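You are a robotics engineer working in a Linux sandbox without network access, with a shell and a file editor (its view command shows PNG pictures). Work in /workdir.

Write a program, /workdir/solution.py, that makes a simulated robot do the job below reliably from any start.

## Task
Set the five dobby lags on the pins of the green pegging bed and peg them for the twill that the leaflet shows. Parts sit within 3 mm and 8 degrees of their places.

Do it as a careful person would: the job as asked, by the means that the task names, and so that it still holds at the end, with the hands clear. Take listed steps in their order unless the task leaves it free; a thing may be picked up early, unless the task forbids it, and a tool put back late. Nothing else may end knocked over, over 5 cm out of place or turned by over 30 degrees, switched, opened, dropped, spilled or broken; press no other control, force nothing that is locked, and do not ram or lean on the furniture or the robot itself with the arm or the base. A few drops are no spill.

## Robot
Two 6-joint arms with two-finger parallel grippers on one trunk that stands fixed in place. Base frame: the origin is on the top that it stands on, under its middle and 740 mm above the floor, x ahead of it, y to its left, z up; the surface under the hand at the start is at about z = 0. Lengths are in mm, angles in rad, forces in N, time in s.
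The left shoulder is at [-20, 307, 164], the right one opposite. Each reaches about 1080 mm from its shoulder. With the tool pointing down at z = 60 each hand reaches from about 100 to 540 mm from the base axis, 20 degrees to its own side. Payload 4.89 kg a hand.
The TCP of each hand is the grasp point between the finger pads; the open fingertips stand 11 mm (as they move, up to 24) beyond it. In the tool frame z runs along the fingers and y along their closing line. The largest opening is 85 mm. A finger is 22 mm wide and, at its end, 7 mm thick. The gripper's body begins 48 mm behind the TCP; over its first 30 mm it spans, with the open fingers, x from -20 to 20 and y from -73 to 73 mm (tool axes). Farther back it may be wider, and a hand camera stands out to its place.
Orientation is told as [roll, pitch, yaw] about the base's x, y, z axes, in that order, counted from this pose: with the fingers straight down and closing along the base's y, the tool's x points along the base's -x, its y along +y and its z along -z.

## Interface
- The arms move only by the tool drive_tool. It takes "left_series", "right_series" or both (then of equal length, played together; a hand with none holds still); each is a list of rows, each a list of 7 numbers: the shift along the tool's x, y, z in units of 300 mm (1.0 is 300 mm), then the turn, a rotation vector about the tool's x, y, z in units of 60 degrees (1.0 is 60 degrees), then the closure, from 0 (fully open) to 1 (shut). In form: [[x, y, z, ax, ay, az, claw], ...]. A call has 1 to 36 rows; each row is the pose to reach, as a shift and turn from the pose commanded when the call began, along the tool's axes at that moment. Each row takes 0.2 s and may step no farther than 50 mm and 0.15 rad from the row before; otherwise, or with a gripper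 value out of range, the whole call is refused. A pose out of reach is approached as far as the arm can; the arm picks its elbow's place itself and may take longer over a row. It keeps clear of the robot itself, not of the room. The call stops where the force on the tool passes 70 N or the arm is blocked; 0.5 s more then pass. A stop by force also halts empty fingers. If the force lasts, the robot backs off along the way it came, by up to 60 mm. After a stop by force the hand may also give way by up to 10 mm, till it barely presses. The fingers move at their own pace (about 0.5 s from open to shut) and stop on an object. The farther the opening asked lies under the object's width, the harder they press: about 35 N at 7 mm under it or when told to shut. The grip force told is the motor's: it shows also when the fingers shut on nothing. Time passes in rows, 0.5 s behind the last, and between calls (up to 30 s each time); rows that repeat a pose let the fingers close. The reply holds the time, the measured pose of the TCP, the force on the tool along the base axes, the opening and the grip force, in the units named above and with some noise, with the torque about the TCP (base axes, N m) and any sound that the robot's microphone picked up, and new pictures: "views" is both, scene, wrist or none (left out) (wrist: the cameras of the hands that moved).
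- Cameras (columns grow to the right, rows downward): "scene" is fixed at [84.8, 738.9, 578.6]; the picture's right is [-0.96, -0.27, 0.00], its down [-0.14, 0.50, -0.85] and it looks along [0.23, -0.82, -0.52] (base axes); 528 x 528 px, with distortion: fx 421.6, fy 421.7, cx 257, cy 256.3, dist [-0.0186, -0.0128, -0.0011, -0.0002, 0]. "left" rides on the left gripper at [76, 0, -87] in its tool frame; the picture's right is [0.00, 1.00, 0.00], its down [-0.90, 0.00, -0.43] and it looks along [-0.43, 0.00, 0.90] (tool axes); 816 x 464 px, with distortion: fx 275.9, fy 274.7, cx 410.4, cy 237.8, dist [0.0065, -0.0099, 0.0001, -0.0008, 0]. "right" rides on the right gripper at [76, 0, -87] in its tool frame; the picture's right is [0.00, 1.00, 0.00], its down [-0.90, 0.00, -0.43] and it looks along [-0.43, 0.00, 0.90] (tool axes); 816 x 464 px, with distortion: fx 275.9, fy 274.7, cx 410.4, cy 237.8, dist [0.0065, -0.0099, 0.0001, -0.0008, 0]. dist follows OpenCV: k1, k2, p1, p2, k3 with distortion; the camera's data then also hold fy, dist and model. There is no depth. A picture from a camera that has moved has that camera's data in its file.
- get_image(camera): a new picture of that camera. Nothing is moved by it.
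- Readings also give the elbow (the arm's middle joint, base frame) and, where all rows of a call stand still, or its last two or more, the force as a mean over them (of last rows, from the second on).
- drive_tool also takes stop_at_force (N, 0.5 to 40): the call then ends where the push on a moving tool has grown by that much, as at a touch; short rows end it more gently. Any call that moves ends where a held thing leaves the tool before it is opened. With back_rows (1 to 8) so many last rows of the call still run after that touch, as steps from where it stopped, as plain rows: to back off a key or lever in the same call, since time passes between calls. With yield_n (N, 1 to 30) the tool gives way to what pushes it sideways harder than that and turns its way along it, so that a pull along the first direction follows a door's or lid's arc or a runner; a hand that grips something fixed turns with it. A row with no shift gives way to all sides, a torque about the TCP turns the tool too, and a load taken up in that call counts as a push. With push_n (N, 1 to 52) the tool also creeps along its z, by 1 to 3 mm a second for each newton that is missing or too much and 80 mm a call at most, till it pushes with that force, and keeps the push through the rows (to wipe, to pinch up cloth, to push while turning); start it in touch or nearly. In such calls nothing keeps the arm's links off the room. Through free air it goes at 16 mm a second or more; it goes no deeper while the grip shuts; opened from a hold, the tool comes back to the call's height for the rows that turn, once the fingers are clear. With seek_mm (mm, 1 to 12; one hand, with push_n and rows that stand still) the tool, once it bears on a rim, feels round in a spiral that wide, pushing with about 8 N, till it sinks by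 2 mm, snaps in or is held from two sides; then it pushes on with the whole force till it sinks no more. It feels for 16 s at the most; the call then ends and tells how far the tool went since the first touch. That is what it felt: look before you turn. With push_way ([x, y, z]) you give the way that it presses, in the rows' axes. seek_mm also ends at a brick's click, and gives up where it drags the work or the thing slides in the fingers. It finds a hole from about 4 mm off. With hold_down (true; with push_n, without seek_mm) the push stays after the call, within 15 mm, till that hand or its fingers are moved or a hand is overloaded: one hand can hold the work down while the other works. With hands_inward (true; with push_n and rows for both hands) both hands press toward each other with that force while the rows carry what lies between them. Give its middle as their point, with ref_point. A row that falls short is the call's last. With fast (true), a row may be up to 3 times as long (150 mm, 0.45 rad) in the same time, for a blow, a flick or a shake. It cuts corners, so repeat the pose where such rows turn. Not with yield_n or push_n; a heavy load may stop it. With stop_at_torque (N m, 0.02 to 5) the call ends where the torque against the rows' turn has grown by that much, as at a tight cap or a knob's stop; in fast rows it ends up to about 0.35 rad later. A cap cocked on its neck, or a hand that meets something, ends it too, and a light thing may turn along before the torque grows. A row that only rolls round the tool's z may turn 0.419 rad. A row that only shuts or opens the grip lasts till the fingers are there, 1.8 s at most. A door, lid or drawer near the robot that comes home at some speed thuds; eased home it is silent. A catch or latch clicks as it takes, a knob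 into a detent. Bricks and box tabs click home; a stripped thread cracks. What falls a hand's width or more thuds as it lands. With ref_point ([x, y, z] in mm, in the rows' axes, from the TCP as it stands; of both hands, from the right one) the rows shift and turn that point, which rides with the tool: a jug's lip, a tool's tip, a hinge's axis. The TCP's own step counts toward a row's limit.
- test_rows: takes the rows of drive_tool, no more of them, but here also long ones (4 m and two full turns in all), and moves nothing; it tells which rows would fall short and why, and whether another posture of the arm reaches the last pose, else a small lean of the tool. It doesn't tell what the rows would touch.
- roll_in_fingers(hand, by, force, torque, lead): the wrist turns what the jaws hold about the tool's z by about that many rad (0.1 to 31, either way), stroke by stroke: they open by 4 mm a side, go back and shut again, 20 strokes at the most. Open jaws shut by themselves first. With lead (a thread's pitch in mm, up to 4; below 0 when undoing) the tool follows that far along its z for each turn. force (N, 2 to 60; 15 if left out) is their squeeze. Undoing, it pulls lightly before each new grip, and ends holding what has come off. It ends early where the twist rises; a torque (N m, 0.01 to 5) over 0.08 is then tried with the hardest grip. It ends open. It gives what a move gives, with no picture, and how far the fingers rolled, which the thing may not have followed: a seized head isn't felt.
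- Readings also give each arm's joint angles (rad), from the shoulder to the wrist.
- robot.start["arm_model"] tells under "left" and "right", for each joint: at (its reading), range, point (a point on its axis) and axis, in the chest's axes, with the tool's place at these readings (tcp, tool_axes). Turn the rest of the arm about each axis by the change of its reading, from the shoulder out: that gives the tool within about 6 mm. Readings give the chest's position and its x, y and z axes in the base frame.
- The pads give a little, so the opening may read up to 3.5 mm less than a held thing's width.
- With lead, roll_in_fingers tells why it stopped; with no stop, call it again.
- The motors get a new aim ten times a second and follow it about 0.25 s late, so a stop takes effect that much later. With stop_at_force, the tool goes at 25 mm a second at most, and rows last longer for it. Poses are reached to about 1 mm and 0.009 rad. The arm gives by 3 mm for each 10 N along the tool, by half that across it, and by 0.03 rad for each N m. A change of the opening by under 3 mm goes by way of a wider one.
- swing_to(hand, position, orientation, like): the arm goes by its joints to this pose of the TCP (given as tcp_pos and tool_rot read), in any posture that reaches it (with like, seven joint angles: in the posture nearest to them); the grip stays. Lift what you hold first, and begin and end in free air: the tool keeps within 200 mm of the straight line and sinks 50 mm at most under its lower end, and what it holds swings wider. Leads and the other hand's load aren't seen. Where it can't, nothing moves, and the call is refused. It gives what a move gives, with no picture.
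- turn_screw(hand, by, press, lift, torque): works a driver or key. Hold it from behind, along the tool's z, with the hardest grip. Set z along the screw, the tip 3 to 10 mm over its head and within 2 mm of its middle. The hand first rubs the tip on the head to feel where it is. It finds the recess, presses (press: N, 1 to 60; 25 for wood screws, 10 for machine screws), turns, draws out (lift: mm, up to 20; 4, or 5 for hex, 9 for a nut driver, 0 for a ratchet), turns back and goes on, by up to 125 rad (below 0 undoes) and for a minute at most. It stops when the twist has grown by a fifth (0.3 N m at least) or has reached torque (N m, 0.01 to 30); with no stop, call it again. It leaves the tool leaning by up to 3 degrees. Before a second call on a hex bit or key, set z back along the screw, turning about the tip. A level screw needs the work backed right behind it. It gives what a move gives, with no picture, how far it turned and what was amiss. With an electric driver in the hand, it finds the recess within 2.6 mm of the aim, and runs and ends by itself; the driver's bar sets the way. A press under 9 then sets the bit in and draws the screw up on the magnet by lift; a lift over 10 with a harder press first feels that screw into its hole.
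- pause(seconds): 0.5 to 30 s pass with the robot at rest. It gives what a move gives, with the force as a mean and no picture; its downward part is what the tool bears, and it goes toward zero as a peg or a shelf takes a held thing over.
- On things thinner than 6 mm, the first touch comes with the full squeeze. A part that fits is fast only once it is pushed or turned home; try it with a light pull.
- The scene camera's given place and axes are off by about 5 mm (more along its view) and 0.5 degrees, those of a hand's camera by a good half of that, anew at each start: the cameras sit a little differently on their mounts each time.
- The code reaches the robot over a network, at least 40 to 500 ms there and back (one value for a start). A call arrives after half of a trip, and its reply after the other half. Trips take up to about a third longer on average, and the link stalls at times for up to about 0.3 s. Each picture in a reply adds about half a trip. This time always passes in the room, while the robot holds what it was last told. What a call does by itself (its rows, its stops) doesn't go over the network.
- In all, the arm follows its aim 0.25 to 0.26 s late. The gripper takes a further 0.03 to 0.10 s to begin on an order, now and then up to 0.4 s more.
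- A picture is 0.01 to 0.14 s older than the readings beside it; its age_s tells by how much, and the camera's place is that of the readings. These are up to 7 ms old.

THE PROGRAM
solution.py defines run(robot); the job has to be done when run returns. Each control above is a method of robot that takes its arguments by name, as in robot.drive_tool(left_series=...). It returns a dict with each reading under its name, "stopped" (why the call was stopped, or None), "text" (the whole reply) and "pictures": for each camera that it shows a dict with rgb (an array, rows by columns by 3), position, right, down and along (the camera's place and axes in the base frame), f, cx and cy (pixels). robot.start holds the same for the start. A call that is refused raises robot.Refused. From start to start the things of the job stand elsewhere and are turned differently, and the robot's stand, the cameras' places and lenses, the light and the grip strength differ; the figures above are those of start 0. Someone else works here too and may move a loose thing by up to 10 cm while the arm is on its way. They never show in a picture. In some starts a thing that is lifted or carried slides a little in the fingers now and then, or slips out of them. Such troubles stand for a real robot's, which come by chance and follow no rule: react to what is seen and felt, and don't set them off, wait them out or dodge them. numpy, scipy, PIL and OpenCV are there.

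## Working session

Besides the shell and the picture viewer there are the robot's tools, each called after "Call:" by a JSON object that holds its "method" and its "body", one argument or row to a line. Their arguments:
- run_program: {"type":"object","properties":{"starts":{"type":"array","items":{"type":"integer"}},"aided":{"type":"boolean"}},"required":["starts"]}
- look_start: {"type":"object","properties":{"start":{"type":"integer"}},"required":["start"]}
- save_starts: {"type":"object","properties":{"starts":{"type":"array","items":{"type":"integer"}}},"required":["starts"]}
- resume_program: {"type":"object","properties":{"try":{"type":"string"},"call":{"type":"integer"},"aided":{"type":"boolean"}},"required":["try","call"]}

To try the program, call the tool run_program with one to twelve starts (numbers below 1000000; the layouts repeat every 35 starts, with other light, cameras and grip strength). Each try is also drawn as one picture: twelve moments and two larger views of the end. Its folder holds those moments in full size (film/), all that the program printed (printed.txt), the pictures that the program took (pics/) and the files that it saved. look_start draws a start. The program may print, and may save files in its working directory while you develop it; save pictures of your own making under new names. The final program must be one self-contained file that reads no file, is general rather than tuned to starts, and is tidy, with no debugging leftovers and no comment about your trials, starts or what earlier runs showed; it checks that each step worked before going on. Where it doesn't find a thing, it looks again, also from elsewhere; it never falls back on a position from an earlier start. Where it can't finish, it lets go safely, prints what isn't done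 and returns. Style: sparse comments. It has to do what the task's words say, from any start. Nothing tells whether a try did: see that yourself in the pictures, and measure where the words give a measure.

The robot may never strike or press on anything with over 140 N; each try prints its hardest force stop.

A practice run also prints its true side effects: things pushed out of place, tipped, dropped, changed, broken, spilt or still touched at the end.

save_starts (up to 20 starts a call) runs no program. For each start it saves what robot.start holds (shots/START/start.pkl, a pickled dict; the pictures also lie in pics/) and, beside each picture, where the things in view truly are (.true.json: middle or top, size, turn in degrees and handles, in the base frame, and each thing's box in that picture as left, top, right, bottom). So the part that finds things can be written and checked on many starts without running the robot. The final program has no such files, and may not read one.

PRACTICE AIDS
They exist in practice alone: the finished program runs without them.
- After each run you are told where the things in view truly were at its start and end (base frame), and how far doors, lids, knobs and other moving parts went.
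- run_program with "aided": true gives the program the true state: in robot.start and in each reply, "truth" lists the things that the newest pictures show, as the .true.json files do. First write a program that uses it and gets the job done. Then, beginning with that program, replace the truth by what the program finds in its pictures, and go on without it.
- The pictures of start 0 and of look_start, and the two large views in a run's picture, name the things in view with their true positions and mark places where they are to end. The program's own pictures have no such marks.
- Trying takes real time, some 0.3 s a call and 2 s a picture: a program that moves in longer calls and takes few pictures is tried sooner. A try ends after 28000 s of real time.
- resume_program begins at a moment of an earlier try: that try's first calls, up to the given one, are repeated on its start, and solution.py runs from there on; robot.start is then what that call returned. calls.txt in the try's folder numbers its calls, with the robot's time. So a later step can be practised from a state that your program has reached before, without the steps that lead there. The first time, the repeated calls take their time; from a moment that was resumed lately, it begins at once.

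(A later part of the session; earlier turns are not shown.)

```bash
cd /workdir && ls && wc -l src/*.py exp/*.py build.py && cat build.py && cat src/a_geom.py src/b_view.py
```

```text
build.py
data.py
exp
mont.py
pics
runs
shots
sol.py
solution.py
src
start0
summ.py
tmp
   228 src/a_geom.py
   334 src/b_view.py
    82 src/c_leaflet.py
    53 src/d_bed.py
   195 src/e_things.py
   153 src/f_parts.py
   305 src/m_motion.py
   194 src/n_plan.py
   376 src/p_job.py
    26 exp/base.py
    18 exp/e1.py
    28 exp/e2.py
    46 exp/e3.py
    26 exp/e4.py
    26 exp/e5.py
    45 exp/g1.py
    35 exp/kin0.py
    34 exp/log.py
    76 exp/vis0.py
     8 build.py
  2288 total
import glob,sys
src=''.join(open(f).read() for f in sorted(glob.glob('/workdir/src/*.py')))
dev=src+'\n\n'+open('/workdir/exp/log.py').read()
open('/workdir/sol.py','w').write(dev)
if sys.argv[1:]==['final']:
    open('/workdir/solution.py','w').write(''.join(l for l in src.splitlines(True) if '# DEBUG' not in l))
elif sys.argv[1:]:
    open('/workdir/solution.py','w').write(dev+''.join('\n\n'+open(f).read() for f in sys.argv[1:] if f!='dev'))
"""Sets five dobby lags on the pegging bed and pegs them as the leaflet shows.

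Lengths are in mm, angles in rad, poses are 4 x 4 matrices in the base frame.
"""
import heapq
from contextlib import suppress
from dataclasses import dataclass, replace
from functools import lru_cache
from itertools import islice, product

import cv2
import numpy as np
from scipy.optimize import minimize
from scipy.spatial.transform import Rotation

X, Y, Z = np.eye(3)
HANDS = ("left", "right")
SIDE = {"left": 1, "right": -1}


class Trouble(Exception):
    """A step did not work."""


# ---------------------------------------------------------------- geometry

def pose(p=(0, 0, 0), rpy=(0, 0, 0)):
    T = np.eye(4)
    T[:3, :3] = Rotation.from_euler("xyz", rpy).as_matrix()
    T[:3, 3] = p
    return T


def frame(p, x, z):
    """The pose at p with the axis z, and its x axis as near to x as may be."""
    z = unit(z)
    y = unit(np.cross(z, x))
    T = np.eye(4)
    T[:3] = np.stack([np.cross(y, z), y, z, p], 1)
    return T


def nudge(d):
    T = np.eye(4)
    T[:3, :3] = cv2.Rodrigues(np.array(d[3:6], float))[0]
    T[:3, 3] = d[:3]
    return T


def difference(A, B):
    """The nudge that leads from A to B."""
    D = np.linalg.inv(A) @ B
    return np.r_[D[:3, 3], Rotation.from_matrix(D[:3, :3]).as_rotvec()]


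def shifted(T, by):
    T = T.copy()
    T[..., :3, 3] += by
    return T


def apply(T, points):
    return np.asarray(points, float) @ np.swapaxes(T[..., :3, :3], -1, -2) + T[..., None, :3, 3]


def norm(v):
    return np.linalg.norm(v, axis=-1)


def unit(v):
    return np.asarray(v, float) / (norm(v)[..., None] + 1e-12)


def dot(a, b):
    return (a * b).sum(-1)


def apart(A, B):
    """The distance and the angle between two poses."""
    cos = (np.einsum("...ij,...ij->...", A[..., :3, :3], B[..., :3, :3]) - 1) / 2
    return norm(A[..., :3, 3] - B[..., :3, 3]), np.arccos(np.clip(cos, -1, 1))


def corners(low, high):
    return np.array(list(product(*zip(low, high))), float)


def skin(low, high, step):
    """Points on the faces of a box."""
    axes = [np.linspace(a, b, int(np.ceil((b - a) / step)) + 1) for a, b in zip(low, high)]
    points = np.array(list(product(*axes)))
    return points[((points == low) | (points == high)).any(1)]


def segment_distance(a, b, c, d):
    u, v, w = b - a, d - c, a - c
    uu, uv, vv, uw, vw = dot(u, u), dot(u, v), dot(v, v), dot(u, w), dot(v, w)
    s = np.clip((uv * vw - vv * uw) / (uu * vv - uv * uv + 1e-6), 0, 1)
    t = np.clip((uv * s + vw) / (vv + 1e-9), 0, 1)
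    s = np.clip((uv * t - uw) / (uu + 1e-9), 0, 1)
    return norm(w + s[..., None] * u - t[..., None] * v)


class Solid:
    """A box, grown all round by a radius."""

    def __init__(self, T, low, high, radius=0.0):
        self.T = T @ pose(np.add(low, high) / 2)
        self.half, self.radius = np.subtract(high, low) / 2, radius
        self.centre, self.extent = self.T[:3, 3], np.abs(self.T[:3, :3]) @ self.half + radius

    def distance(self, points):
        d = np.abs((points - self.centre) @ self.T[:3, :3]) - self.half
        return norm(np.maximum(d, 0)) + np.minimum(d.max(-1), 0) - self.radius


# ---------------------------------------------------------------- the robot's shape

TOOL_DOWN = pose(rpy=(0, np.pi, 0))
UPPER_ARM, FOREARM, OFFSET, WRIST, TOOL = 425, 392, 134, 100, 242
JOINT_LOW = np.array([-2.9, -1.59, 0.2, -1.05, 0.3, -2.98])
JOINT_HIGH = np.array([2.9, 1.89, 2.8, 4.7, 2.84, 2.98])
LINKS = dict(base=75, shoulder=60, housing=60, upper=50, elbow=55, fore=38, wrist1=40, wrist2=40,
             wrist3=40, knuckles=22, link_a=20, link_b=20, finger_a=12, finger_b=12, camera=20, plug=20)
RADII = np.array(list(LINKS.values()), float)
GRIPPER = list(LINKS)[9:]
TRUNK = (np.array([[-12.0, 0, 0], [-3, 0, 130]]), np.array([[-12.0, 0, 60], [-215, 0, 1000]]),
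         np.array([77.0, 25]))
SELF_GAPS = np.array([
    (list(LINKS).index(a), list(LINKS).index(b), gap) for some, others, gap in (
        (GRIPPER + ["wrist3"], ["base", "shoulder", "housing", "upper"], 30),
        (GRIPPER, ["fore", "elbow"], 39),
        (["wrist2"], ["shoulder", "housing", "upper"], 45),
        (["wrist1"], ["base", "shoulder", "housing"], 38)) for a in some for b in others]).T


def tool_pose(p, rpy=(0, 0, 0)):
    return pose(p, rpy) @ TOOL_DOWN


def shoulder(hand):
    return np.array([60.0, 420 * SIDE[hand], 164])


def arm_plane(hand, azimuth):
    c, s = np.cos(azimuth)[..., None], np.sin(azimuth)[..., None]
    return c * X + s * Y, SIDE[hand] * (s * X - c * Y)


def forward(hand, q):
    """The tool's poses and the ends of the links for joint angles q."""
    def toward(angle):
        return np.sin(angle)[..., None] * out + np.cos(angle)[..., None] * Z

    out, across = arm_plane(hand, -SIDE[hand] * q[..., 0])
    base = shoulder(hand) + 0 * out
    elbow = base + UPPER_ARM * toward(q[..., 1])
    end = elbow + FOREARM * toward(q[..., 1] + q[..., 2])
    pitch = q[..., 1] + q[..., 2] - q[..., 3]
    axis5 = toward(pitch + np.pi / 2)
    wrist = end + OFFSET * across + WRIST * axis5
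    z = np.cos(q[..., 4:5]) * across - np.sin(q[..., 4:5]) * toward(pitch)
    x = SIDE[hand] * np.sin(q[..., 5:]) * np.cross(z, axis5) - np.cos(q[..., 5:]) * axis5
    T = np.tile(np.eye(4), q.shape[:-1] + (1, 1))
    T[..., :3, :] = np.stack([x, np.cross(z, x), z, wrist + TOOL * z], -1)
    arm = np.stack([base - 164 * Z, base - 70 * Z, base - 60 * Z, base + 20 * Z,
                    base + 40 * across, base + 155 * across,
                    base + 138 * across, 0.06 * base + 0.94 * elbow + 138 * across,
                    elbow + 27 * across, elbow + 147 * across, elbow + 7 * across, end + 7 * across,
                    end - 13 * across, end + 127 * across, wrist - 120 * axis5, wrist], -2)
    tool = apply(T, [(0, 0, -262), (0, 0, -125), (0, -55, -85), (0, 55, -85), (0, -58, -85), (0, -58, -45),
                     (0, 58, -85), (0, 58, -45), (0, -49, -30), (0, -49, 2), (0, 49, -30), (0, 49, 2),
                     (40, 0, -115), (82, 0, -100), (-40, 0, -112), (-40, 0, -90)])
    ends = np.concatenate([arm, tool], -2)
    return T, ends[..., 0::2, :], ends[..., 1::2, :]


def inverse(hand, T, slack=0.0):
    """Joint angles of the elbow-up posture; NaN where there are none."""
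    x, z = T[..., :3, 0], T[..., :3, 2]
    d = T[..., :3, 3] - TOOL * z - shoulder(hand)
    with np.errstate(invalid="ignore"):
        azimuth = np.arctan2(d[..., 1], d[..., 0]) + SIDE[hand] * np.arcsin(OFFSET / norm(d[..., :2]))
        out, across = arm_plane(hand, azimuth)
        pitch = np.arctan2(-dot(z, out), -z[..., 2])
        axis5 = np.cos(pitch)[..., None] * out - np.sin(pitch)[..., None] * Z
        end = d - WRIST * axis5
        r, h = dot(end, out), end[..., 2]
        bend = np.arccos((r * r + h * h - UPPER_ARM ** 2 - FOREARM ** 2) / (2 * UPPER_ARM * FOREARM))
        lift = np.arctan2(r, h) - np.arctan2(FOREARM * np.sin(bend), UPPER_ARM + FOREARM * np.cos(bend))
        q = np.stack([-SIDE[hand] * azimuth, lift, bend, lift + bend - pitch, np.arccos(dot(z, across)),
                      np.arctan2(SIDE[hand] * dot(x, np.cross(z, axis5)), -dot(x, axis5))], -1)
        return np.where(((q > JOINT_LOW - slack) & (q < JOINT_HIGH + slack)).all(-1)[..., None], q, np.nan)


def link_gap(one, other):
    """The least gap between two arms, each given by the ends of its links."""
    d = segment_distance(one[0][..., None, :], one[1][..., None, :],
                         other[0][..., None, :, :], other[1][..., None, :, :])
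    return (d - RADII[:, None] - RADII).min((-1, -2))


def fingertip(opening):
    """How far the fingertips stand beyond the TCP."""
    return float(np.interp(opening, [0, 24, 42, 64, 85], [24, 23.7, 21.7, 17.5, 11]))


def gripper_boxes(opening):
    """Boxes round the gripper in the tool frame; the first eight make up the fingers."""
    tip, y = fingertip(opening), opening / 2
    finger = [((-8.5, y, tip - 2.5), (8.5, y + 7, tip)), ((-11, y, tip - 38), (11, y + 7, tip - 2.5)),
              ((-7.5, y + 7, tip - 13), (7.5, y + 11.5, tip - 6.5)),
              ((-7.5, y + 7, tip - 38), (7.5, y + 13.5, tip - 13))]
    links = [((-14, y, tip - 50), (14, y + 24, tip - 38)), ((-19, min(y, 9), -62), (19, y + 34, tip - 50)),
             ((-19, 0, -100), (19, 62 + y / 3, -55))]

    def both(boxes):
        return boxes + [((a[0], -b[1], a[2]), (b[0], -a[1], b[2])) for a, b in boxes]

    return both(finger) + both(links) + [
        ((-30, -38, -100), (30, 38, -50)), ((-38, -38, -150), (38, 38, -90)),
        ((-55, -18, -122), (-30, 18, -78)), ((38, -25, -122), (100, 25, -80))]


@lru_cache(None)
def gripper_points(opening, step):
    return np.vstack([skin(*box, step if k < 8 else 2 * step + 2)
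                      for k, box in enumerate(gripper_boxes(opening))])


# ---------------------------------------------------------------- pictures

class Camera:
    """What is learnt about one camera: its error on the mount and its colour cast."""

    def __init__(self):
        self.error = np.eye(4)
        self.cast = np.ones(3, np.float32)


class View:
    """One picture without distortion, and what the robot hides in it."""

    def __init__(self, name, reply, camera):
        picture = reply["pictures"][name]
        self.name, self.camera = name, camera
        self.f = np.array([picture["f"], picture.get("fy", picture["f"])])
        self.centre = np.array([picture["cx"], picture["cy"]])
        K = np.array([[self.f[0], 0, self.centre[0]], [0, self.f[1], self.centre[1]], [0, 0, 1]])
        self.size = picture["rgb"].shape[1::-1]
        maps = cv2.initUndistortRectifyMap(K, np.array(picture.get("dist", np.zeros(5)), float), None, K,
                                           self.size, cv2.CV_32FC1)
        self.raw = cv2.remap(picture["rgb"], *maps, cv2.INTER_CUBIC, borderMode=cv2.BORDER_REPLICATE)
        self.given = frame(picture["position"], picture["right"], picture["along"])
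        self.links = [forward(h, joints(reply, h))[1:] for h in HANDS]
        if name in HANDS:
            self.tool, self.opening = measured_pose(reply, name), reply[name + "_opening"]
        self.held, self.cache = [], {}

    @property
    def T(self):
        return self.given @ self.camera.error

    def project(self, points, T=None):
        T = self.T if T is None else T
        v = (points - T[:3, 3]) @ T[:3, :3]
        return v[..., :2] / np.maximum(v[..., 2:], 1) * self.f + self.centre

    def rays(self, pixels):
        xy = (pixels - self.centre) / self.f
        return np.concatenate([xy, np.ones_like(xy[..., :1])], -1) @ self.T[:3, :3].T

    def on_plane(self, pixels, z):
        rays, eye = self.rays(pixels), self.T[:3, 3]
        return eye + rays * (z - eye[2]) / np.minimum(rays[..., 2:], -1e-3)

    def free(self, leaflet=None):
        """1 where the view is blocked neither by the robot nor by the leaflet."""
        key = ("free", leaflet is None)
        if key not in self.cache:
            w, h = self.size
            grid = np.stack(np.meshgrid(np.arange(2.5, w, 6), np.arange(2.5, h, 6)), -1)
            eye, rays = self.T[:3, 3], unit(self.rays(grid))
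            free = np.ones(grid.shape[:2], bool)
            capsules = list(zip(*TRUNK[:2], (50, 20)))
            for hand, ends in zip(HANDS, self.links):
                capsules += list(zip(*ends, RADII + 8))[:8 if hand == self.name else None]
            far = eye + rays * (eye[2] / np.maximum(-rays[..., 2:], 0.1))
            for a, b, radius in capsules:
                free &= segment_distance(eye, far, a, b) > radius
            mask = cv2.resize(free.astype(np.uint8), None, fx=6, fy=6,
                              interpolation=cv2.INTER_NEAREST)[:h, :w].copy()
            mask = cv2.copyMakeBorder(mask, 0, h - mask.shape[0], 0, w - mask.shape[1], cv2.BORDER_REPLICATE)
            if self.name in HANDS:
                for box in gripper_boxes(self.opening)[:-3]:
                    self.fill(mask, apply(self.tool, skin(*box, 200)), 0, rim=1)
            for piece in self.held + ([] if leaflet is None else leaflet_pieces(leaflet)):
                self.fill(mask, piece, 0, rim=3)
            mask[:2] = mask[-2:] = mask[:, :2] = mask[:, -2:] = 0
            self.cache[key] = mask.astype(np.float32)
        return self.cache[key]

    def hide(self, pieces):
        """From now on these convex pieces block the view too."""
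        self.held, self.cache = pieces, {}

    def fill(self, image, points, value, rim=0, origin=(0, 0)):
        """Paints the convex hull of the points that lie before the camera."""
        points = points[(points - self.T[:3, 3]) @ self.T[:3, 2] > 8]
        if len(points) > 2:
            hull = cv2.convexHull(np.round((self.project(points) - origin) * 8).astype(np.int32))
            cv2.fillConvexPoly(image, hull, value, shift=3)
            if rim:
                cv2.polylines(image, [hull], True, value, 2 * rim, shift=3)

    def layer(self, colour):
        key = (colour, self.camera.cast.tobytes())
        if key not in self.cache:
            self.cache[key] = self.raw / self.camera.cast if colour == "rgb" else likeness(
                cv2.GaussianBlur(self.layer("rgb"), (0, 0), 0.7), colour)
        return self.cache[key]

    def sample(self, image, points):
        return sample(image, self.project(points))


def sample(image, pixels):
    flat = np.clip(pixels.reshape(-1, 2), -9, 9999).astype(np.float32)
    padded = np.resize(flat, (len(flat) // 256 + 1, 256, 2))
    values = cv2.remap(image, padded, None, cv2.INTER_LINEAR).reshape((-1,) + image.shape[2:])
    return values[:len(flat)].reshape(pixels.shape[:-1] + image.shape[2:])


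def joints(reply, hand):
    return np.delete(np.array(reply[hand + "_joint angles"], float), 2)


def measured_pose(reply, hand):
    return tool_pose(reply[hand + "_tcp_pos"], reply[hand + "_tool_rot"])


def ramp(x, low, high):
    return np.clip((x - low) / (high - low), 0, 1)


def likeness(rgb, colour):
    """How much each pixel is of that colour, from 0 to 1; the bench counts as grey."""
    r, g, b = np.moveaxis(np.log(rgb + 8), -1, 0)
    warm, purple = r - b, r + b - 2 * g
    return {
        "paper": lambda: b,
        "light": lambda: (r + g) / 2,
        "blue": lambda: ramp(-warm, 0.33, 0.63),
        "red": lambda: ramp(purple, 0.2, 0.5) * ramp(warm, 0.1, 0.3),
        "wood": lambda: ramp(warm, 0.2, 0.42) * ramp(purple, 0.4, 0.2),
        "brass": lambda: ramp(warm, 0.05, 0.45) * ramp(purple, 0.4, 0.2),
        "green": lambda: ramp(-purple, 0.05, 0.13) * ramp(warm, 0.25, 0.1),
        "slate": lambda: ramp(-warm, 0.04, 0.16) * ramp(purple, -0.1, -0.03),
    }[colour]()


def balance(views, area):
    """Finds each camera's colour cast from the bench."""
    points = area.grid(12, 0)
    for camera in {v.camera for v in views}:
        rgb = [v.sample(v.raw, points)[v.sample(v.free(area.leaflet), points) > 0.99]
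               for v in views if v.camera is camera]
        tint = np.log(np.vstack(rgb) + 8.0)
        tint -= tint[:, 1:2]
        middle = np.median(tint, 0)
        for radius in (0.15, 0.08, 0.08):
            middle = np.median(tint[norm(tint - middle) < radius], 0)
        camera.cast = np.exp(middle).astype(np.float32)


class Area:
    """A part of the bench, to be seen from above."""

    def __init__(self, leaflet, low, high):
        self.leaflet, self.low, self.high = leaflet, np.array(low, float), np.array(high, float)

    def around(self, point, reach):
        return Area(self.leaflet, point[:2] - reach, point[:2] + reach)

    def holds(self, points):
        return ((points[..., :2] > self.low) & (points[..., :2] < self.high)).all(-1)

    def grid(self, step, z):
        x, y = np.meshgrid(*(np.arange(a, b, step) for a, b in zip(self.low, self.high)), indexing="ij")
        return np.stack([x, y, np.full_like(x, z)], -1)

    def fuse(self, views, colour, step, z, treat=lambda seen: seen):
        """The views' mean of a colour on the plane at height z, and how well each place is seen."""
        points = self.grid(step, z)
        total = weight = np.zeros(points.shape[:2], np.float32)
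        for view in views:
            pixels, steep = view.project(points), unit(view.T[:3, 3] - points)[..., 2]
            w = (sample(view.free(self.leaflet), pixels) * steep ** 4).astype(np.float32)
            total, weight = total + w * treat(sample(view.layer(colour), pixels)), weight + w
        return total / (weight + 0.01), weight

    def matches(self, step, z, reach, yaws, *terms, keep_off=(0, 0)):
        """Scores and places of a pattern, the best first; a term is a fused picture and its weights."""
        span = np.arange(-(reach // step), reach // step + 1) * step
        x, y = np.meshgrid(span, span, indexing="ij")
        points = self.grid(step, z)
        best, turn = np.full(points.shape[:2], -9.0), np.zeros(points.shape[:2])
        for yaw in yaws:
            c, s = np.cos(yaw), np.sin(yaw)
            score = sum(cv2.filter2D(image, -1, np.float32(weights(c * x + s * y, c * y - s * x)),
                                     borderType=cv2.BORDER_CONSTANT) for image, weights in terms)
            best, turn = np.maximum(score, best), np.where(score > best, yaw, turn)
        while True:
            cell = np.unravel_index(best.argmax(), best.shape)
            T = pose(points[cell], (0, 0, turn[cell]))
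            yield best[cell], T
            best[within(T, points, keep_off)] = -9


def within(T, points, half):
    return (np.abs((points - T[:3, 3]) @ T[:3, :2]) <= half).all(-1)


def rim(x, y, half_x, half_y, width):
    return mean_over(patch(x, y, half_x + width, half_y + width) - patch(x, y, half_x, half_y))


def patch(x, y, half_x, half_y):
    return ramp(np.maximum(np.abs(x) - half_x, np.abs(y) - half_y), 1.5, -1.5)


def mean_over(weights):
    return weights / weights.sum()


def dark_spots(light, step):
    """How much darker than their surroundings spots of a hole's size are."""
    return cv2.GaussianBlur(light, (0, 0), 5 / step) - cv2.GaussianBlur(light, (0, 0), 2 / step)


# ---------------------------------------------------------------- fitting shapes to pictures

COLOUR_AXES = dict(wood=(1, 0, -1), brass=(1, 0, -1), blue=(-1, 0, 1), slate=(-1, 0, 1), red=(1, -1, 0))


@dataclass
class Marks:
    """Points of a shape, where a view shows them, and the direction in which that is known."""
    view: View
    points: np.ndarray
    pixels: np.ndarray
    normals: np.ndarray
    sought: int

    def misses(self, T, camera=None):
        return dot(self.view.project(apply(T, self.points), camera) - self.pixels, self.normals)


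def outline(view, T, parts, step):
    """Points along the outline of convex parts, with their outward normals in the picture."""
    flat = [view.project(apply(T, part)).astype(np.float32) for part in parts]
    hulls = [cv2.convexHull(pixels, returnPoints=False).ravel() for pixels in flat]
    points, normals = [], []
    for k, (part, pixels, i) in enumerate(zip(parts, flat, hulls)):
        j = np.roll(i, -1)
        lengths = np.minimum(norm(pixels[j] - pixels[i]), 900)
        ends = np.cumsum(lengths)
        along = np.arange(step / 2, ends[-1], step)
        e = np.searchsorted(ends, along)
        share = ((ends[e] - along) / lengths[e])[:, None]
        found = part[i[e]] * share + part[j[e]] * (1 - share)
        keep = np.ones(len(found), bool)
        for m in set(range(len(parts))) - {k}:
            keep &= np.array([cv2.pointPolygonTest(flat[m][hulls[m]], tuple(p), True) < -1.5
                              for p in view.project(apply(T, found))], bool)
        points.append(found[keep])
        normals.append((unit(pixels[j[e]] - pixels[i[e]])[:, ::-1] * (1, -1))[keep])
    return np.vstack(points), np.vstack(normals)


def edges(view, T, parts, colour, reach, step):
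    """Where the colour ends near the shape's outline, to a part of a pixel."""
    points, normals = outline(view, T, parts, step)
    pixels = view.project(apply(T, points))
    free = view.free()
    seen = np.minimum(sample(free, pixels - 2 * normals), sample(free, pixels + 2 * normals)) > 0.99
    points, normals, pixels = points[seen], normals[seen], pixels[seen]
    offsets = np.arange(-reach - 3, reach + 3.1, 0.5)
    lines = pixels[:, None] + offsets[:, None] * normals[:, None]
    like = sample(view.layer(colour), lines)
    drops = np.lib.stride_tricks.sliding_window_view(like, 13, 1) @ (np.sign(np.arange(6, -7, -1)) / 6)
    k = (drops - 0.1 * np.abs(offsets[6:-6]) / reach).argmax(1)
    rows = np.arange(len(k))
    tint = sample(view.layer("rgb"), lines[rows[:, None], k[:, None] + np.arange(1, 12)]) @ COLOUR_AXES[colour]
    inner, outer = tint[:, :2].mean(1, keepdims=True), tint[:, -2:].mean(1, keepdims=True)
    cover = np.clip((tint - outer) / np.maximum(inner - outer, 1), -0.1, 1.1).sum(1)
    pixels = pixels + normals * (offsets[k + 6] + (cover - 5.5) / 2)[:, None]
    good = (drops[rows, k] > 0.35) & ((inner - outer)[:, 0] > 3) & (sample(free, pixels + 2 * normals) > 0.99)
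    return Marks(view, points[good], pixels[good], normals[good], len(points))


def holes(view, T, centres, gate):
    """Where the dark holes are seen that lie near the centres on the shape's x-y plane."""
    span = np.arange(-gate - 9, gate + 9.1, 0.5)
    square = np.stack([*np.meshgrid(span, span, indexing="ij"), np.zeros((len(span),) * 2)], -1)
    free = view.free()
    extent = corners((-5, -5, 0), (5, 5, 0))
    seen = [c for c in centres if view.sample(free, apply(T, c + extent)).min() > 0.99]
    points, pixels = [], []
    for centre in seen:
        dark = dark_spots(view.sample(view.layer("light"), apply(T, centre + square)), 0.5)
        inner = dark[18:-18, 18:-18] - 0.002 * norm(square[18:-18, 18:-18])
        i, j = np.add(np.unravel_index(inner.argmax(), inner.shape), 18)
        near = np.s_[i - 7:i + 8, j - 7:j + 8]
        weights = np.maximum(dark[near] - 0.6 * dark[i, j], 0)
        if dark[i, j] > 0.09 and weights[1:-1, 1:-1].sum() > 0.9 * weights.sum():
            points.append(centre)
            pixels.append(view.project(apply(T, [centre + np.tensordot(mean_over(weights), square[near])]))[0])
    return Marks(view, np.repeat(np.reshape(points, (-1, 3)), 2, 0), np.repeat(np.reshape(pixels, (-1, 2)), 2, 0),
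                 np.tile(np.eye(2), (len(points), 1)), 2 * len(seen))


def adjust(misses, x, spread, scale):
    """Robust least squares for x, which is believed to lie within about spread of zero."""
    spread = np.asarray(spread, float)
    loose = np.flatnonzero(spread)
    steps = np.diag(spread)[loose]
    for _ in range(4):
        r = misses(x)
        J = np.stack([misses(x + 1e-3 * step) - r for step in steps], 1) / 1e-3
        weighted = J.T / (1 + (r / scale) ** 2)
        x = x - np.linalg.solve(weighted @ J + np.eye(len(loose)), weighted @ r + x[loose] / spread[loose]) @ steps
    return x


def refine(T, find, reaches, spread):
    """Moves a shape onto the marks that find(pose, reach) gives; tells what share of them then fits."""
    x = np.zeros(6)
    for reach in reaches:
        marks = find(T @ nudge(x), reach)
        x = adjust(lambda x: np.concatenate([m.misses(T @ nudge(x)) for m in marks]), x, spread, reach / 4)
    T = T @ nudge(x)
    return T, sum((np.abs(m.misses(T)) < 1.2).sum() for m in marks) / (sum(m.sought for m in marks) + 3)


def overlap(views, T, parts, colour):
    """How well a shape covers the patch of its colour, from 0 to 1."""
    both = either = 1e-6
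    for view in views:
        margin = 5 * view.f[0] / norm(T[:3, 3] - view.T[:3, 3])
        pixels = view.project(apply(T, np.vstack(parts)))
        low, high = np.clip([pixels.min(0) - margin, pixels.max(0) + margin], 0, view.size).astype(int)
        if (high > low).all():
            crop = np.s_[low[1]:high[1], low[0]:high[0]]
            free, like = view.free()[crop], view.layer(colour)[crop]
            shape = np.zeros(free.shape, np.uint8)
            for part in parts:
                view.fill(shape, apply(T, part), 1, origin=low)
            near = cv2.distanceTransform(1 - shape, cv2.DIST_L2, 3) < margin
            both += (free * like * shape).sum()
            either += (free * np.maximum(like * near, shape)).sum()
    return both / (either + 5)
```

```bash
cd /workdir && cat src/p_job.py
```

```text
# ---------------------------------------------------------------- looking round

SURVEY = [(470, 400, 280, 0.15), (370, 380, 250, 0.45), (270, 130, 250, 0.45), (430, 110, 270, 0.1)]
STRIP_VIEWS = [(0, (40, 0, 80)), (0.45, (20, 0, 70)), (0, (50, 30, 140)),
               (-0.35, (60, 0, 90)), (0, (40, -30, 80)), (0.45, (20, 0, 70))]
WIDE = [(30, -80, 210), (30, 80, 210)]
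ALL_ROUND = np.arange(12) * np.pi / 6
CAMERA = np.array([76.0, 0, -87])


class Eyes:
    """Takes the hand cameras to where they see what is needed."""

    def __init__(self, bot, bench):
        self.bot, self.bench = bot, bench
        self.random = np.random.default_rng(1)

    def first_of(self, arm, poses):
        """A view from the first of the poses that the arm gets to, as a list of one or none."""
        for goal in poses[arm.spare(poses, load=arm.load) > 0][:3]:
            with suppress(Trouble):
                return [arm.travel(goal, look=True)]
        return []

    def hidden(self, poses, target):
        eyes = apply(poses, [CAMERA])
        posts = np.array([shoulder(hand) for hand in HANDS] + [(-12, 0, 100)])
        behind = (segment_distance(eyes, target, posts * (1, 1, 0), posts) < (68, 68, 50)).any(1)
        share = np.linspace(0.1, 1, 10)[:, None]
        return behind | (self.bot.room[0].distance(eyes * share + target * (1 - share)) < 0).any(1)

    def look_at(self, target, spots, yaws=ALL_ROUND, arms=None, whim=0.0):
        """Views in which the target lies at each of the spots of the tool frame."""
        lean, yaw, scale = combinations(both_ways(0.3, 0.55), yaws, (1, 1.5, 2.2))
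        turns = tool_turns(lean, yaw) @ pose((0, 0, TIP))
        options = []
        for arm in arms or self.bot.arms.values():
            poses = np.stack([shifted(turns, target - apply(turns, np.multiply(spot, 1.0)[None] * scale[:, None, None])[:, 0])
                              for spot in spots], 1)
            flat = poses.reshape(-1, 4, 4)
            spare = arm.spare(flat, load=arm.load).reshape(len(yaw), -1).min(1)
            each = 5 * self.hidden(flat, target) + arm.dislike(flat) + 0.06 * arm.effort(flat)
            costs = (each.reshape(len(yaw), -1).sum(1) + 2.5 * np.abs(lean) + 4 * (scale - 1)
                     + whim * self.random.random(len(yaw)))
            options += [(costs[k], arm, poses[k]) for k in np.flatnonzero(spare > 0)]
        options = ((arm, poses) for _, arm, poses in sorted(options, key=lambda option: option[0])
                   if arm.spare(poses, load=arm.load, other=arm.other.parked_links()).min() > 0)
        for arm, poses in islice(options, 4):
            with suppress(Trouble):
                poses = poses[np.argsort(arm.effort(poses))]
                return [arm.travel(T, poses, look=True) for T in poses]
        raise Trouble("no view of it can be had")

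    def find_leaflet(self):
        views = [self.bot.view(name, self.bot.robot.start) for name in self.bot.cameras]
        for attempt in range(3):
            leaflet, score = find_leaflet(views)
            if score > 0.45:
                return leaflet
            for hand, arm in self.bot.arms.items():
                views += self.first_of(arm, np.array([tool_pose((x, SIDE[hand] * (90 + 70 * attempt), 420), (0, -0.1, 0))
                                                      for x in (350, 300, 400)]))
                arm.park()
            views.append(self.bot.view("scene"))
        raise Trouble("the leaflet was not found")

    def survey(self, shift):
        views = []
        for hand in HANDS[::-1]:
            arm = self.bot.arms[hand]
            for x, y, z, lean in SURVEY:
                views += self.first_of(arm, np.array([
                    tool_pose((x + dx - shift, SIDE[hand] * (y - dy), z + shift), (0, lean, 0))
                    for dy in range(0, 161, 40) for dx in both_ways(30)]))
            arm.park()
        return views

    def strip_views(self, bed):
        views = []
        for arm in self.bot.arms.values():
            for k, (lean, spot) in enumerate(STRIP_VIEWS):
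                yaws, leans = combinations(k - 2.5 + np.array(both_ways(0.2, 0.4)), (lean, lean / 2, 0))
                turns = tool_turns(leans, yaws) @ pose((0, 0, TIP))
                views += self.first_of(arm, shifted(turns, apply(bed, STRIP[0]).mean(0) - apply(turns, [spot])[:, 0]))
            arm.park()
        return views

    def read_plan(self, leaflet):
        for x, y, z in ((-70, -100, 170), (-70, -100, 200), (-100, -70, 190), (-50, -120, 230), (-120, -110, 160)):
            for arm in self.bot.arms.values():
                for view in self.first_of(arm, (leaflet @ tool_pose((x, y, z), (0, -0.7, 0)))[None]):
                    plan = read_plan(view, leaflet)
                    if plan:
                        return plan
        raise Trouble("the leaflet could not be read")

    def get_bearings(self):
        """Finds the fixed things, the errors of the cameras, the loose parts and the plan."""
        bot, bench = self.bot, self.bench
        leaflet = self.find_leaflet()
        bot.room = room_solids(leaflet)
        for shift in (0, 40, 80):
            views = self.survey(shift)
            balance(views, bed_area(leaflet))
            bed = find_bed(views, bed_area(leaflet))
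            if bed is not None:
                bench.bed, fits = calibrate(self.strip_views(bed) + views, bed)
                debug("calibration", fits, bench.bed)  # DEBUG
                if fits > 0.5:
                    break
        else:
            raise Trouble("the bed was not found")
        leaflet = find_leaflet(views, leaflet)[0]
        bot.room = room_solids(leaflet, find_side_wall(views, leaflet))
        bench.area = bed_area(leaflet)
        bench.rack = find_rack(views, bench.area)
        bench.board = find_board(views, bench.area, bench.rack)
        bench.notice(views, bench.area)
        debug("found", len(bench.loose), bench.rack, bench.board)  # DEBUG
        bench.places += [Place(Peg, colour, (HOLE_X[hole], ROW_Y[row], LAG_TOP),
                               f"the {colour} peg in hole {hole} of lag {row + 1}")
                         for (row, hole), colour in self.read_plan(leaflet).items()]

    def look_round(self, point, whim=0.0):
        point = np.r_[point[:2], 15]
        views = self.look_at(point, WIDE, whim=whim)
        self.bench.notice(views, self.bench.area.around(point, 230))

    def search(self, near, enough):
        """Looks at the bench piece by piece, beginning near a point, till enough() holds."""
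        area = self.bench.area
        points = area.grid(170, 15).reshape(-1, 3) + np.r_[self.random.uniform(30, 110, 2), 0]
        for point in sorted(points[area.holds(points)], key=lambda point: norm(point - near)):
            if not enough() and all(solid.distance(point) > 0 for solid in self.bot.room):
                with suppress(Trouble):
                    self.look_round(point, whim=2)

    def inspect(self, part):
        """The part as close views show it, with its neighbours."""
        bench = self.bench
        views = self.look_at(part.middle, part.spots, part.look_yaws(), whim=min(part.tries - 1, 2) * 1.5)
        if bench.rack is not None:
            rack, fits = fit_rack(views, bench.rack, (4, 3))
            bench.rack = rack if fits > 0.6 else bench.rack
        if isinstance(part, Peg):
            bench.notice(views, bench.area.around(part.middle, 75), [Peg])
            seen = nearest(bench.loose, part, 25)
        else:
            T, fits = fit_lag(views, part.T)
            seen = part if fits > 0.7 else None
            part.T = T
        if seen is None:
            bench.loose = [p for p in bench.loose if p is not part]
            raise Trouble("it is no longer there")
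        seen.tries = part.tries
        debug("inspect", seen.colour, seen.T, seen.cover(views))  # DEBUG
        return seen

    def bed_marks(self, views):
        """Marks that tell where the bed is: its strip, and the open holes of the lags on it."""
        filled = [p.at for p in self.bench.places if p.filled]
        centres = [(x, y, LAG_TOP - 1.3) for x, y in product(HOLE_X[1:-1], ROW_Y)
                   if (0, y, LAG_TOP) in filled and (x, y, LAG_TOP) not in filled]
        return lambda T, reach: [marks for v in views for marks in (
            edges(v, T, STRIP, "brass", reach, 8), holes(v, T, np.reshape(centres, (-1, 3)), reach))]

    def bed_is_still(self, view):
        bed = self.bench.bed
        if sum(marks.sought for marks in self.bed_marks([view])(bed, 3)) < 16:
            return True
        seen, fits = refine(bed, self.bed_marks([view]), (5, 3, 2), (2, 2, 0, 0, 0, 0.01))
        debug("  bed", fits, difference(bed, seen))  # DEBUG
        return fits > 0.25 and norm(apply(seen, PINS) - apply(bed, PINS)).max() < 2

    def find_bed_again(self, arms=None):
        bench = self.bench
        for whim in (0, 3, 3):
            views = self.look_at(bench.bed[:3, 3], WIDE, arms=arms, whim=whim)
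            guesses = (lambda: bench.bed, lambda: find_bed(views, bench.area.around(bench.bed[:3, 3], 330)))
            for guess in filter(lambda T: T is not None, (make() for make in guesses)):
                bed, fits = refine(guess, self.bed_marks(views), (8, 5, 3, 2), (5, 5, 0, 0, 0, 0.03))
                debug("  bed again", fits, difference(bench.bed, bed))  # DEBUG
                if fits > 0.5:
                    bench.bed = bed
                    return views
        raise Trouble("the bed was not found again")


# ---------------------------------------------------------------- the work

class Job:
    def __init__(self, robot):
        self.bot, self.bench = Bot(robot), Bench()
        self.eyes = Eyes(self.bot, self.bench)
        self.arms = list(self.bot.arms.values())
        self.last_seen = np.array([350.0, 0, 0])

    def take(self, part):
        """Picks the part up and gives the grasp."""
        grasp = choose_grasp(self.bench, part, self.arms)
        if grasp is None:
            raise Trouble("there is no room to take it")
        arm = grasp.arm
        debug("take", arm.hand, grasp.cost, grasp.opening, grasp.width, grasp.T, grasp.place and grasp.place.name)  # DEBUG
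        arm.claw = 1 - grasp.opening / 85
        view = arm.travel(above(grasp.T), [grasp.T], look=True)
        seen = part.refit([view], (6, 3, 2), (2, 2, 0.5, 0, 0, 0) if abs(part.T[2, 2]) > 0.7 else (0.5, 2, 2, 0, 0, 0))
        debug("  hover", seen.cover([view]), difference(part.T, seen.T)[:3])  # DEBUG
        if view.sample(view.free(), part.middle) > 0.99 and (
                seen.cover([view]) < 0.5 or norm(seen.middle - part.middle) > 3):
            raise Trouble("it has moved")
        arm.settle(above(grasp.T))
        short = arm.feel(grasp.T, 5)
        debug("  down", short, arm.force, difference(grasp.T, arm.pose))  # DEBUG
        if short > 3:
            arm.failures.append(above(grasp.T))
            raise Trouble("the fingers met something")
        if arm.force[2] > 2.5:
            arm.slide(shifted(arm.pose, 0.8 * Z))
        arm.grip(0)
        debug("  shut", arm.opening, arm.force)  # DEBUG
        if abs(arm.opening - grasp.width) > 5.5:
            arm.failures.append(above(grasp.T))
            arm.grip(grasp.opening)
            raise Trouble("the fingers did not shut on it")
        self.bench.loose.remove(part)
        arm.load = part.seen_from(arm.pose).gripped()
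        self.check_load(arm, arm.rise(look=True))
        return grasp

    def check_load(self, arm, view):
        """Makes sure that the part is still held and follows any slide of it; tells how far it slid."""
        if view is None or arm.opening < 5:
            raise Trouble("it slipped from the fingers")
        before = arm.load.at(view.tool @ arm.load.T)
        seen = before.refit([view], (8, 5, 3, 2), (2, 0, 2, 0, 0.1 if isinstance(before, Peg) else 0.01, 0))
        debug("  load", arm.opening, before.cover([view]), seen.cover([view]), difference(before.T, seen.T)[[0, 2, 4]], truth_of(self.bot, before))  # DEBUG
        slid = norm(seen.core - before.core).max()
        if slid > 3:
            arm.load = seen.seen_from(view.tool)
        view.hide(seen.pieces)
        return slid

    def aim_at_place(self, arm):
        """Brings the held part over an open place, till neither it nor the bed is seen to shift."""
        for _ in range(5):
            stop = way_in(self.bench, arm, arm.load, self.bench.open_places(arm.load), self.bench.solids())
            if stop is None or abs(arm.opening - arm.load.width) > 1.5:
                break
            view = arm.travel(above(stop.T, arm.load), [stop.T], look=True)
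            slid = self.check_load(arm, view)
            if not self.eyes.bed_is_still(view):
                self.eyes.find_bed_again([arm])
            elif slid <= 3:
                return stop
        return None

    def insert(self, arm, stop, seek):
        """Lowers the held part into its place; tells whether it went in."""
        depth = arm.load.depth
        near = shifted(stop.T, (depth + 4) * Z)
        if arm.feel(near, 5, step=5) < 2:
            arm.settle(near)
            debug("  near", difference(near, arm.pose))  # DEBUG
            arm.feel(shifted(stop.T, -2 * Z), 10, step=3)
        debug("  in", stop.place.name, stop.cost, (arm.pose - stop.T)[:3, 3], arm.force, self.bot.reply["stopped"])  # DEBUG
        if seek and 5 < (arm.pose - stop.T)[2, 3] < depth + 3:
            arm.drive(np.array([arm.aim] * 3), push_n=12, seek_mm=5, push_way=(-arm.aim[2, :3]).tolist())
            debug("  seek", (arm.pose - stop.T)[:3, 3], arm.force, self.bot.reply["stopped"])  # DEBUG
        return (arm.pose - stop.T)[2, 3] < 5 and arm.opening > 5

    def let_go(self, arm, opening):
        """Eases off, opens the fingers and lifts the hand; gives the view from there."""
        arm.slide(shifted(arm.aim, Z * max((arm.pose - arm.aim)[2, 3], 0)))
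        arm.grip(opening)
        arm.load = None
        return arm.rise(look=True)

    def set_in_place(self, arm):
        for attempt in range(3):
            stop = self.aim_at_place(arm)
            if stop is None:
                return False
            if self.insert(arm, stop, seek=attempt > 0):
                view = self.let_go(arm, stop.opening)
                stop.place.filled = True
                self.check_place(stop.place, [view])
                return True
            arm.rise()
        return False

    def check_place(self, place, views):
        part = self.bench.seat(place)
        seen = part.refit(views, (8, 5, 3, 2), (0.4, 0.4, 4, 0, 0.05 * (place.kind is Lag), 0))
        debug("  check", place.name, part.cover(views), seen.cover(views), difference(part.T, seen.T)[:5], truth_of(self.bot, part))  # DEBUG

    def lay_aside(self, arm):
        width = arm.opening
        stop = choose_spot(self.bench, arm, round(width), self.arms)
        if stop is None:
            raise Trouble("there is no spot to lay it down")
        debug("aside", stop.T)  # DEBUG
        self.check_load(arm, arm.travel(above(stop.T, arm.load), [stop.T], look=True))
        arm.feel(shifted(stop.T, -2 * Z), 3, step=3)
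        part = arm.load.at(arm.pose @ arm.load.T).at_rest()
        self.let_go(arm, stop.opening)
        self.bench.loose.append(part)

    def bring(self, part):
        self.last_seen = part.middle
        grasp = self.take(self.eyes.inspect(part))
        if grasp.place is None or not self.set_in_place(grasp.arm):
            self.lay_aside(grasp.arm)

    def free_hands(self):
        """Lays down what is held, and lifts the hands."""
        for arm in self.arms:
            if arm.load is not None and arm.opening > 5:
                arm.rise()
                with suppress(Trouble):
                    self.lay_aside(arm)
            if arm.load is not None:
                self.last_seen = arm.pose[:3, 3]
                if arm.opening > 5:
                    arm.feel(shifted(arm.aim, -Z * arm.aim[2, 3]), 3)
                self.let_go(arm, arm.opening + 8)
            arm.rise()

    def next_part(self):
        """A lag that no other lies on; else a peg, the standing ones first, as they are in the way."""
        def order(part):
            covered = any(isinstance(p, Lag) and p.middle[2] > part.middle[2] + 3
                          and segment_distance(*p.core, *part.core) < 22 for p in self.bench.loose)
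            return covered, part.tries // 2, part.T[2, 2] < 0.9, -round(part.T[2, 3] / 6), norm(part.middle - self.last_seen)

        return min((p for p in self.bench.loose if self.bench.open_places(p) and p.tries < 8), key=order, default=None)

    def work(self):
        self.eyes.get_bearings()
        searches = 0
        for _ in range(70):
            if all(place.filled for place in self.bench.places):
                return
            part = self.next_part()
            if part is None:
                searches += 1
                if searches > 4:
                    raise Trouble("no more parts that can be taken were found")
                debug("SEARCH")  # DEBUG
                self.eyes.search(self.last_seen, self.next_part)
                continue
            part.tries += 1
            try:
                self.bring(part)
            except (Trouble, self.bot.robot.Refused) as trouble:
                debug("TROUBLE", trouble, self.bot.reply["stopped"])  # DEBUG
                self.free_hands()
                with suppress(Trouble):
                    self.eyes.look_round(self.last_seen)


def run(robot):
    robot = logged(robot)  # DEBUG
    job = Job(robot)
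    try:
        job.work()
    except (Trouble, robot.Refused) as trouble:
        print("Stopped:", trouble)
    with suppress(Trouble, robot.Refused):
        job.free_hands()
        for arm in job.arms:
            arm.park()
    missing = [place.name for place in job.bench.places if not place.filled]
    print("Not done: " + ", ".join(missing) if missing else "The lags are set and pegged.")
```

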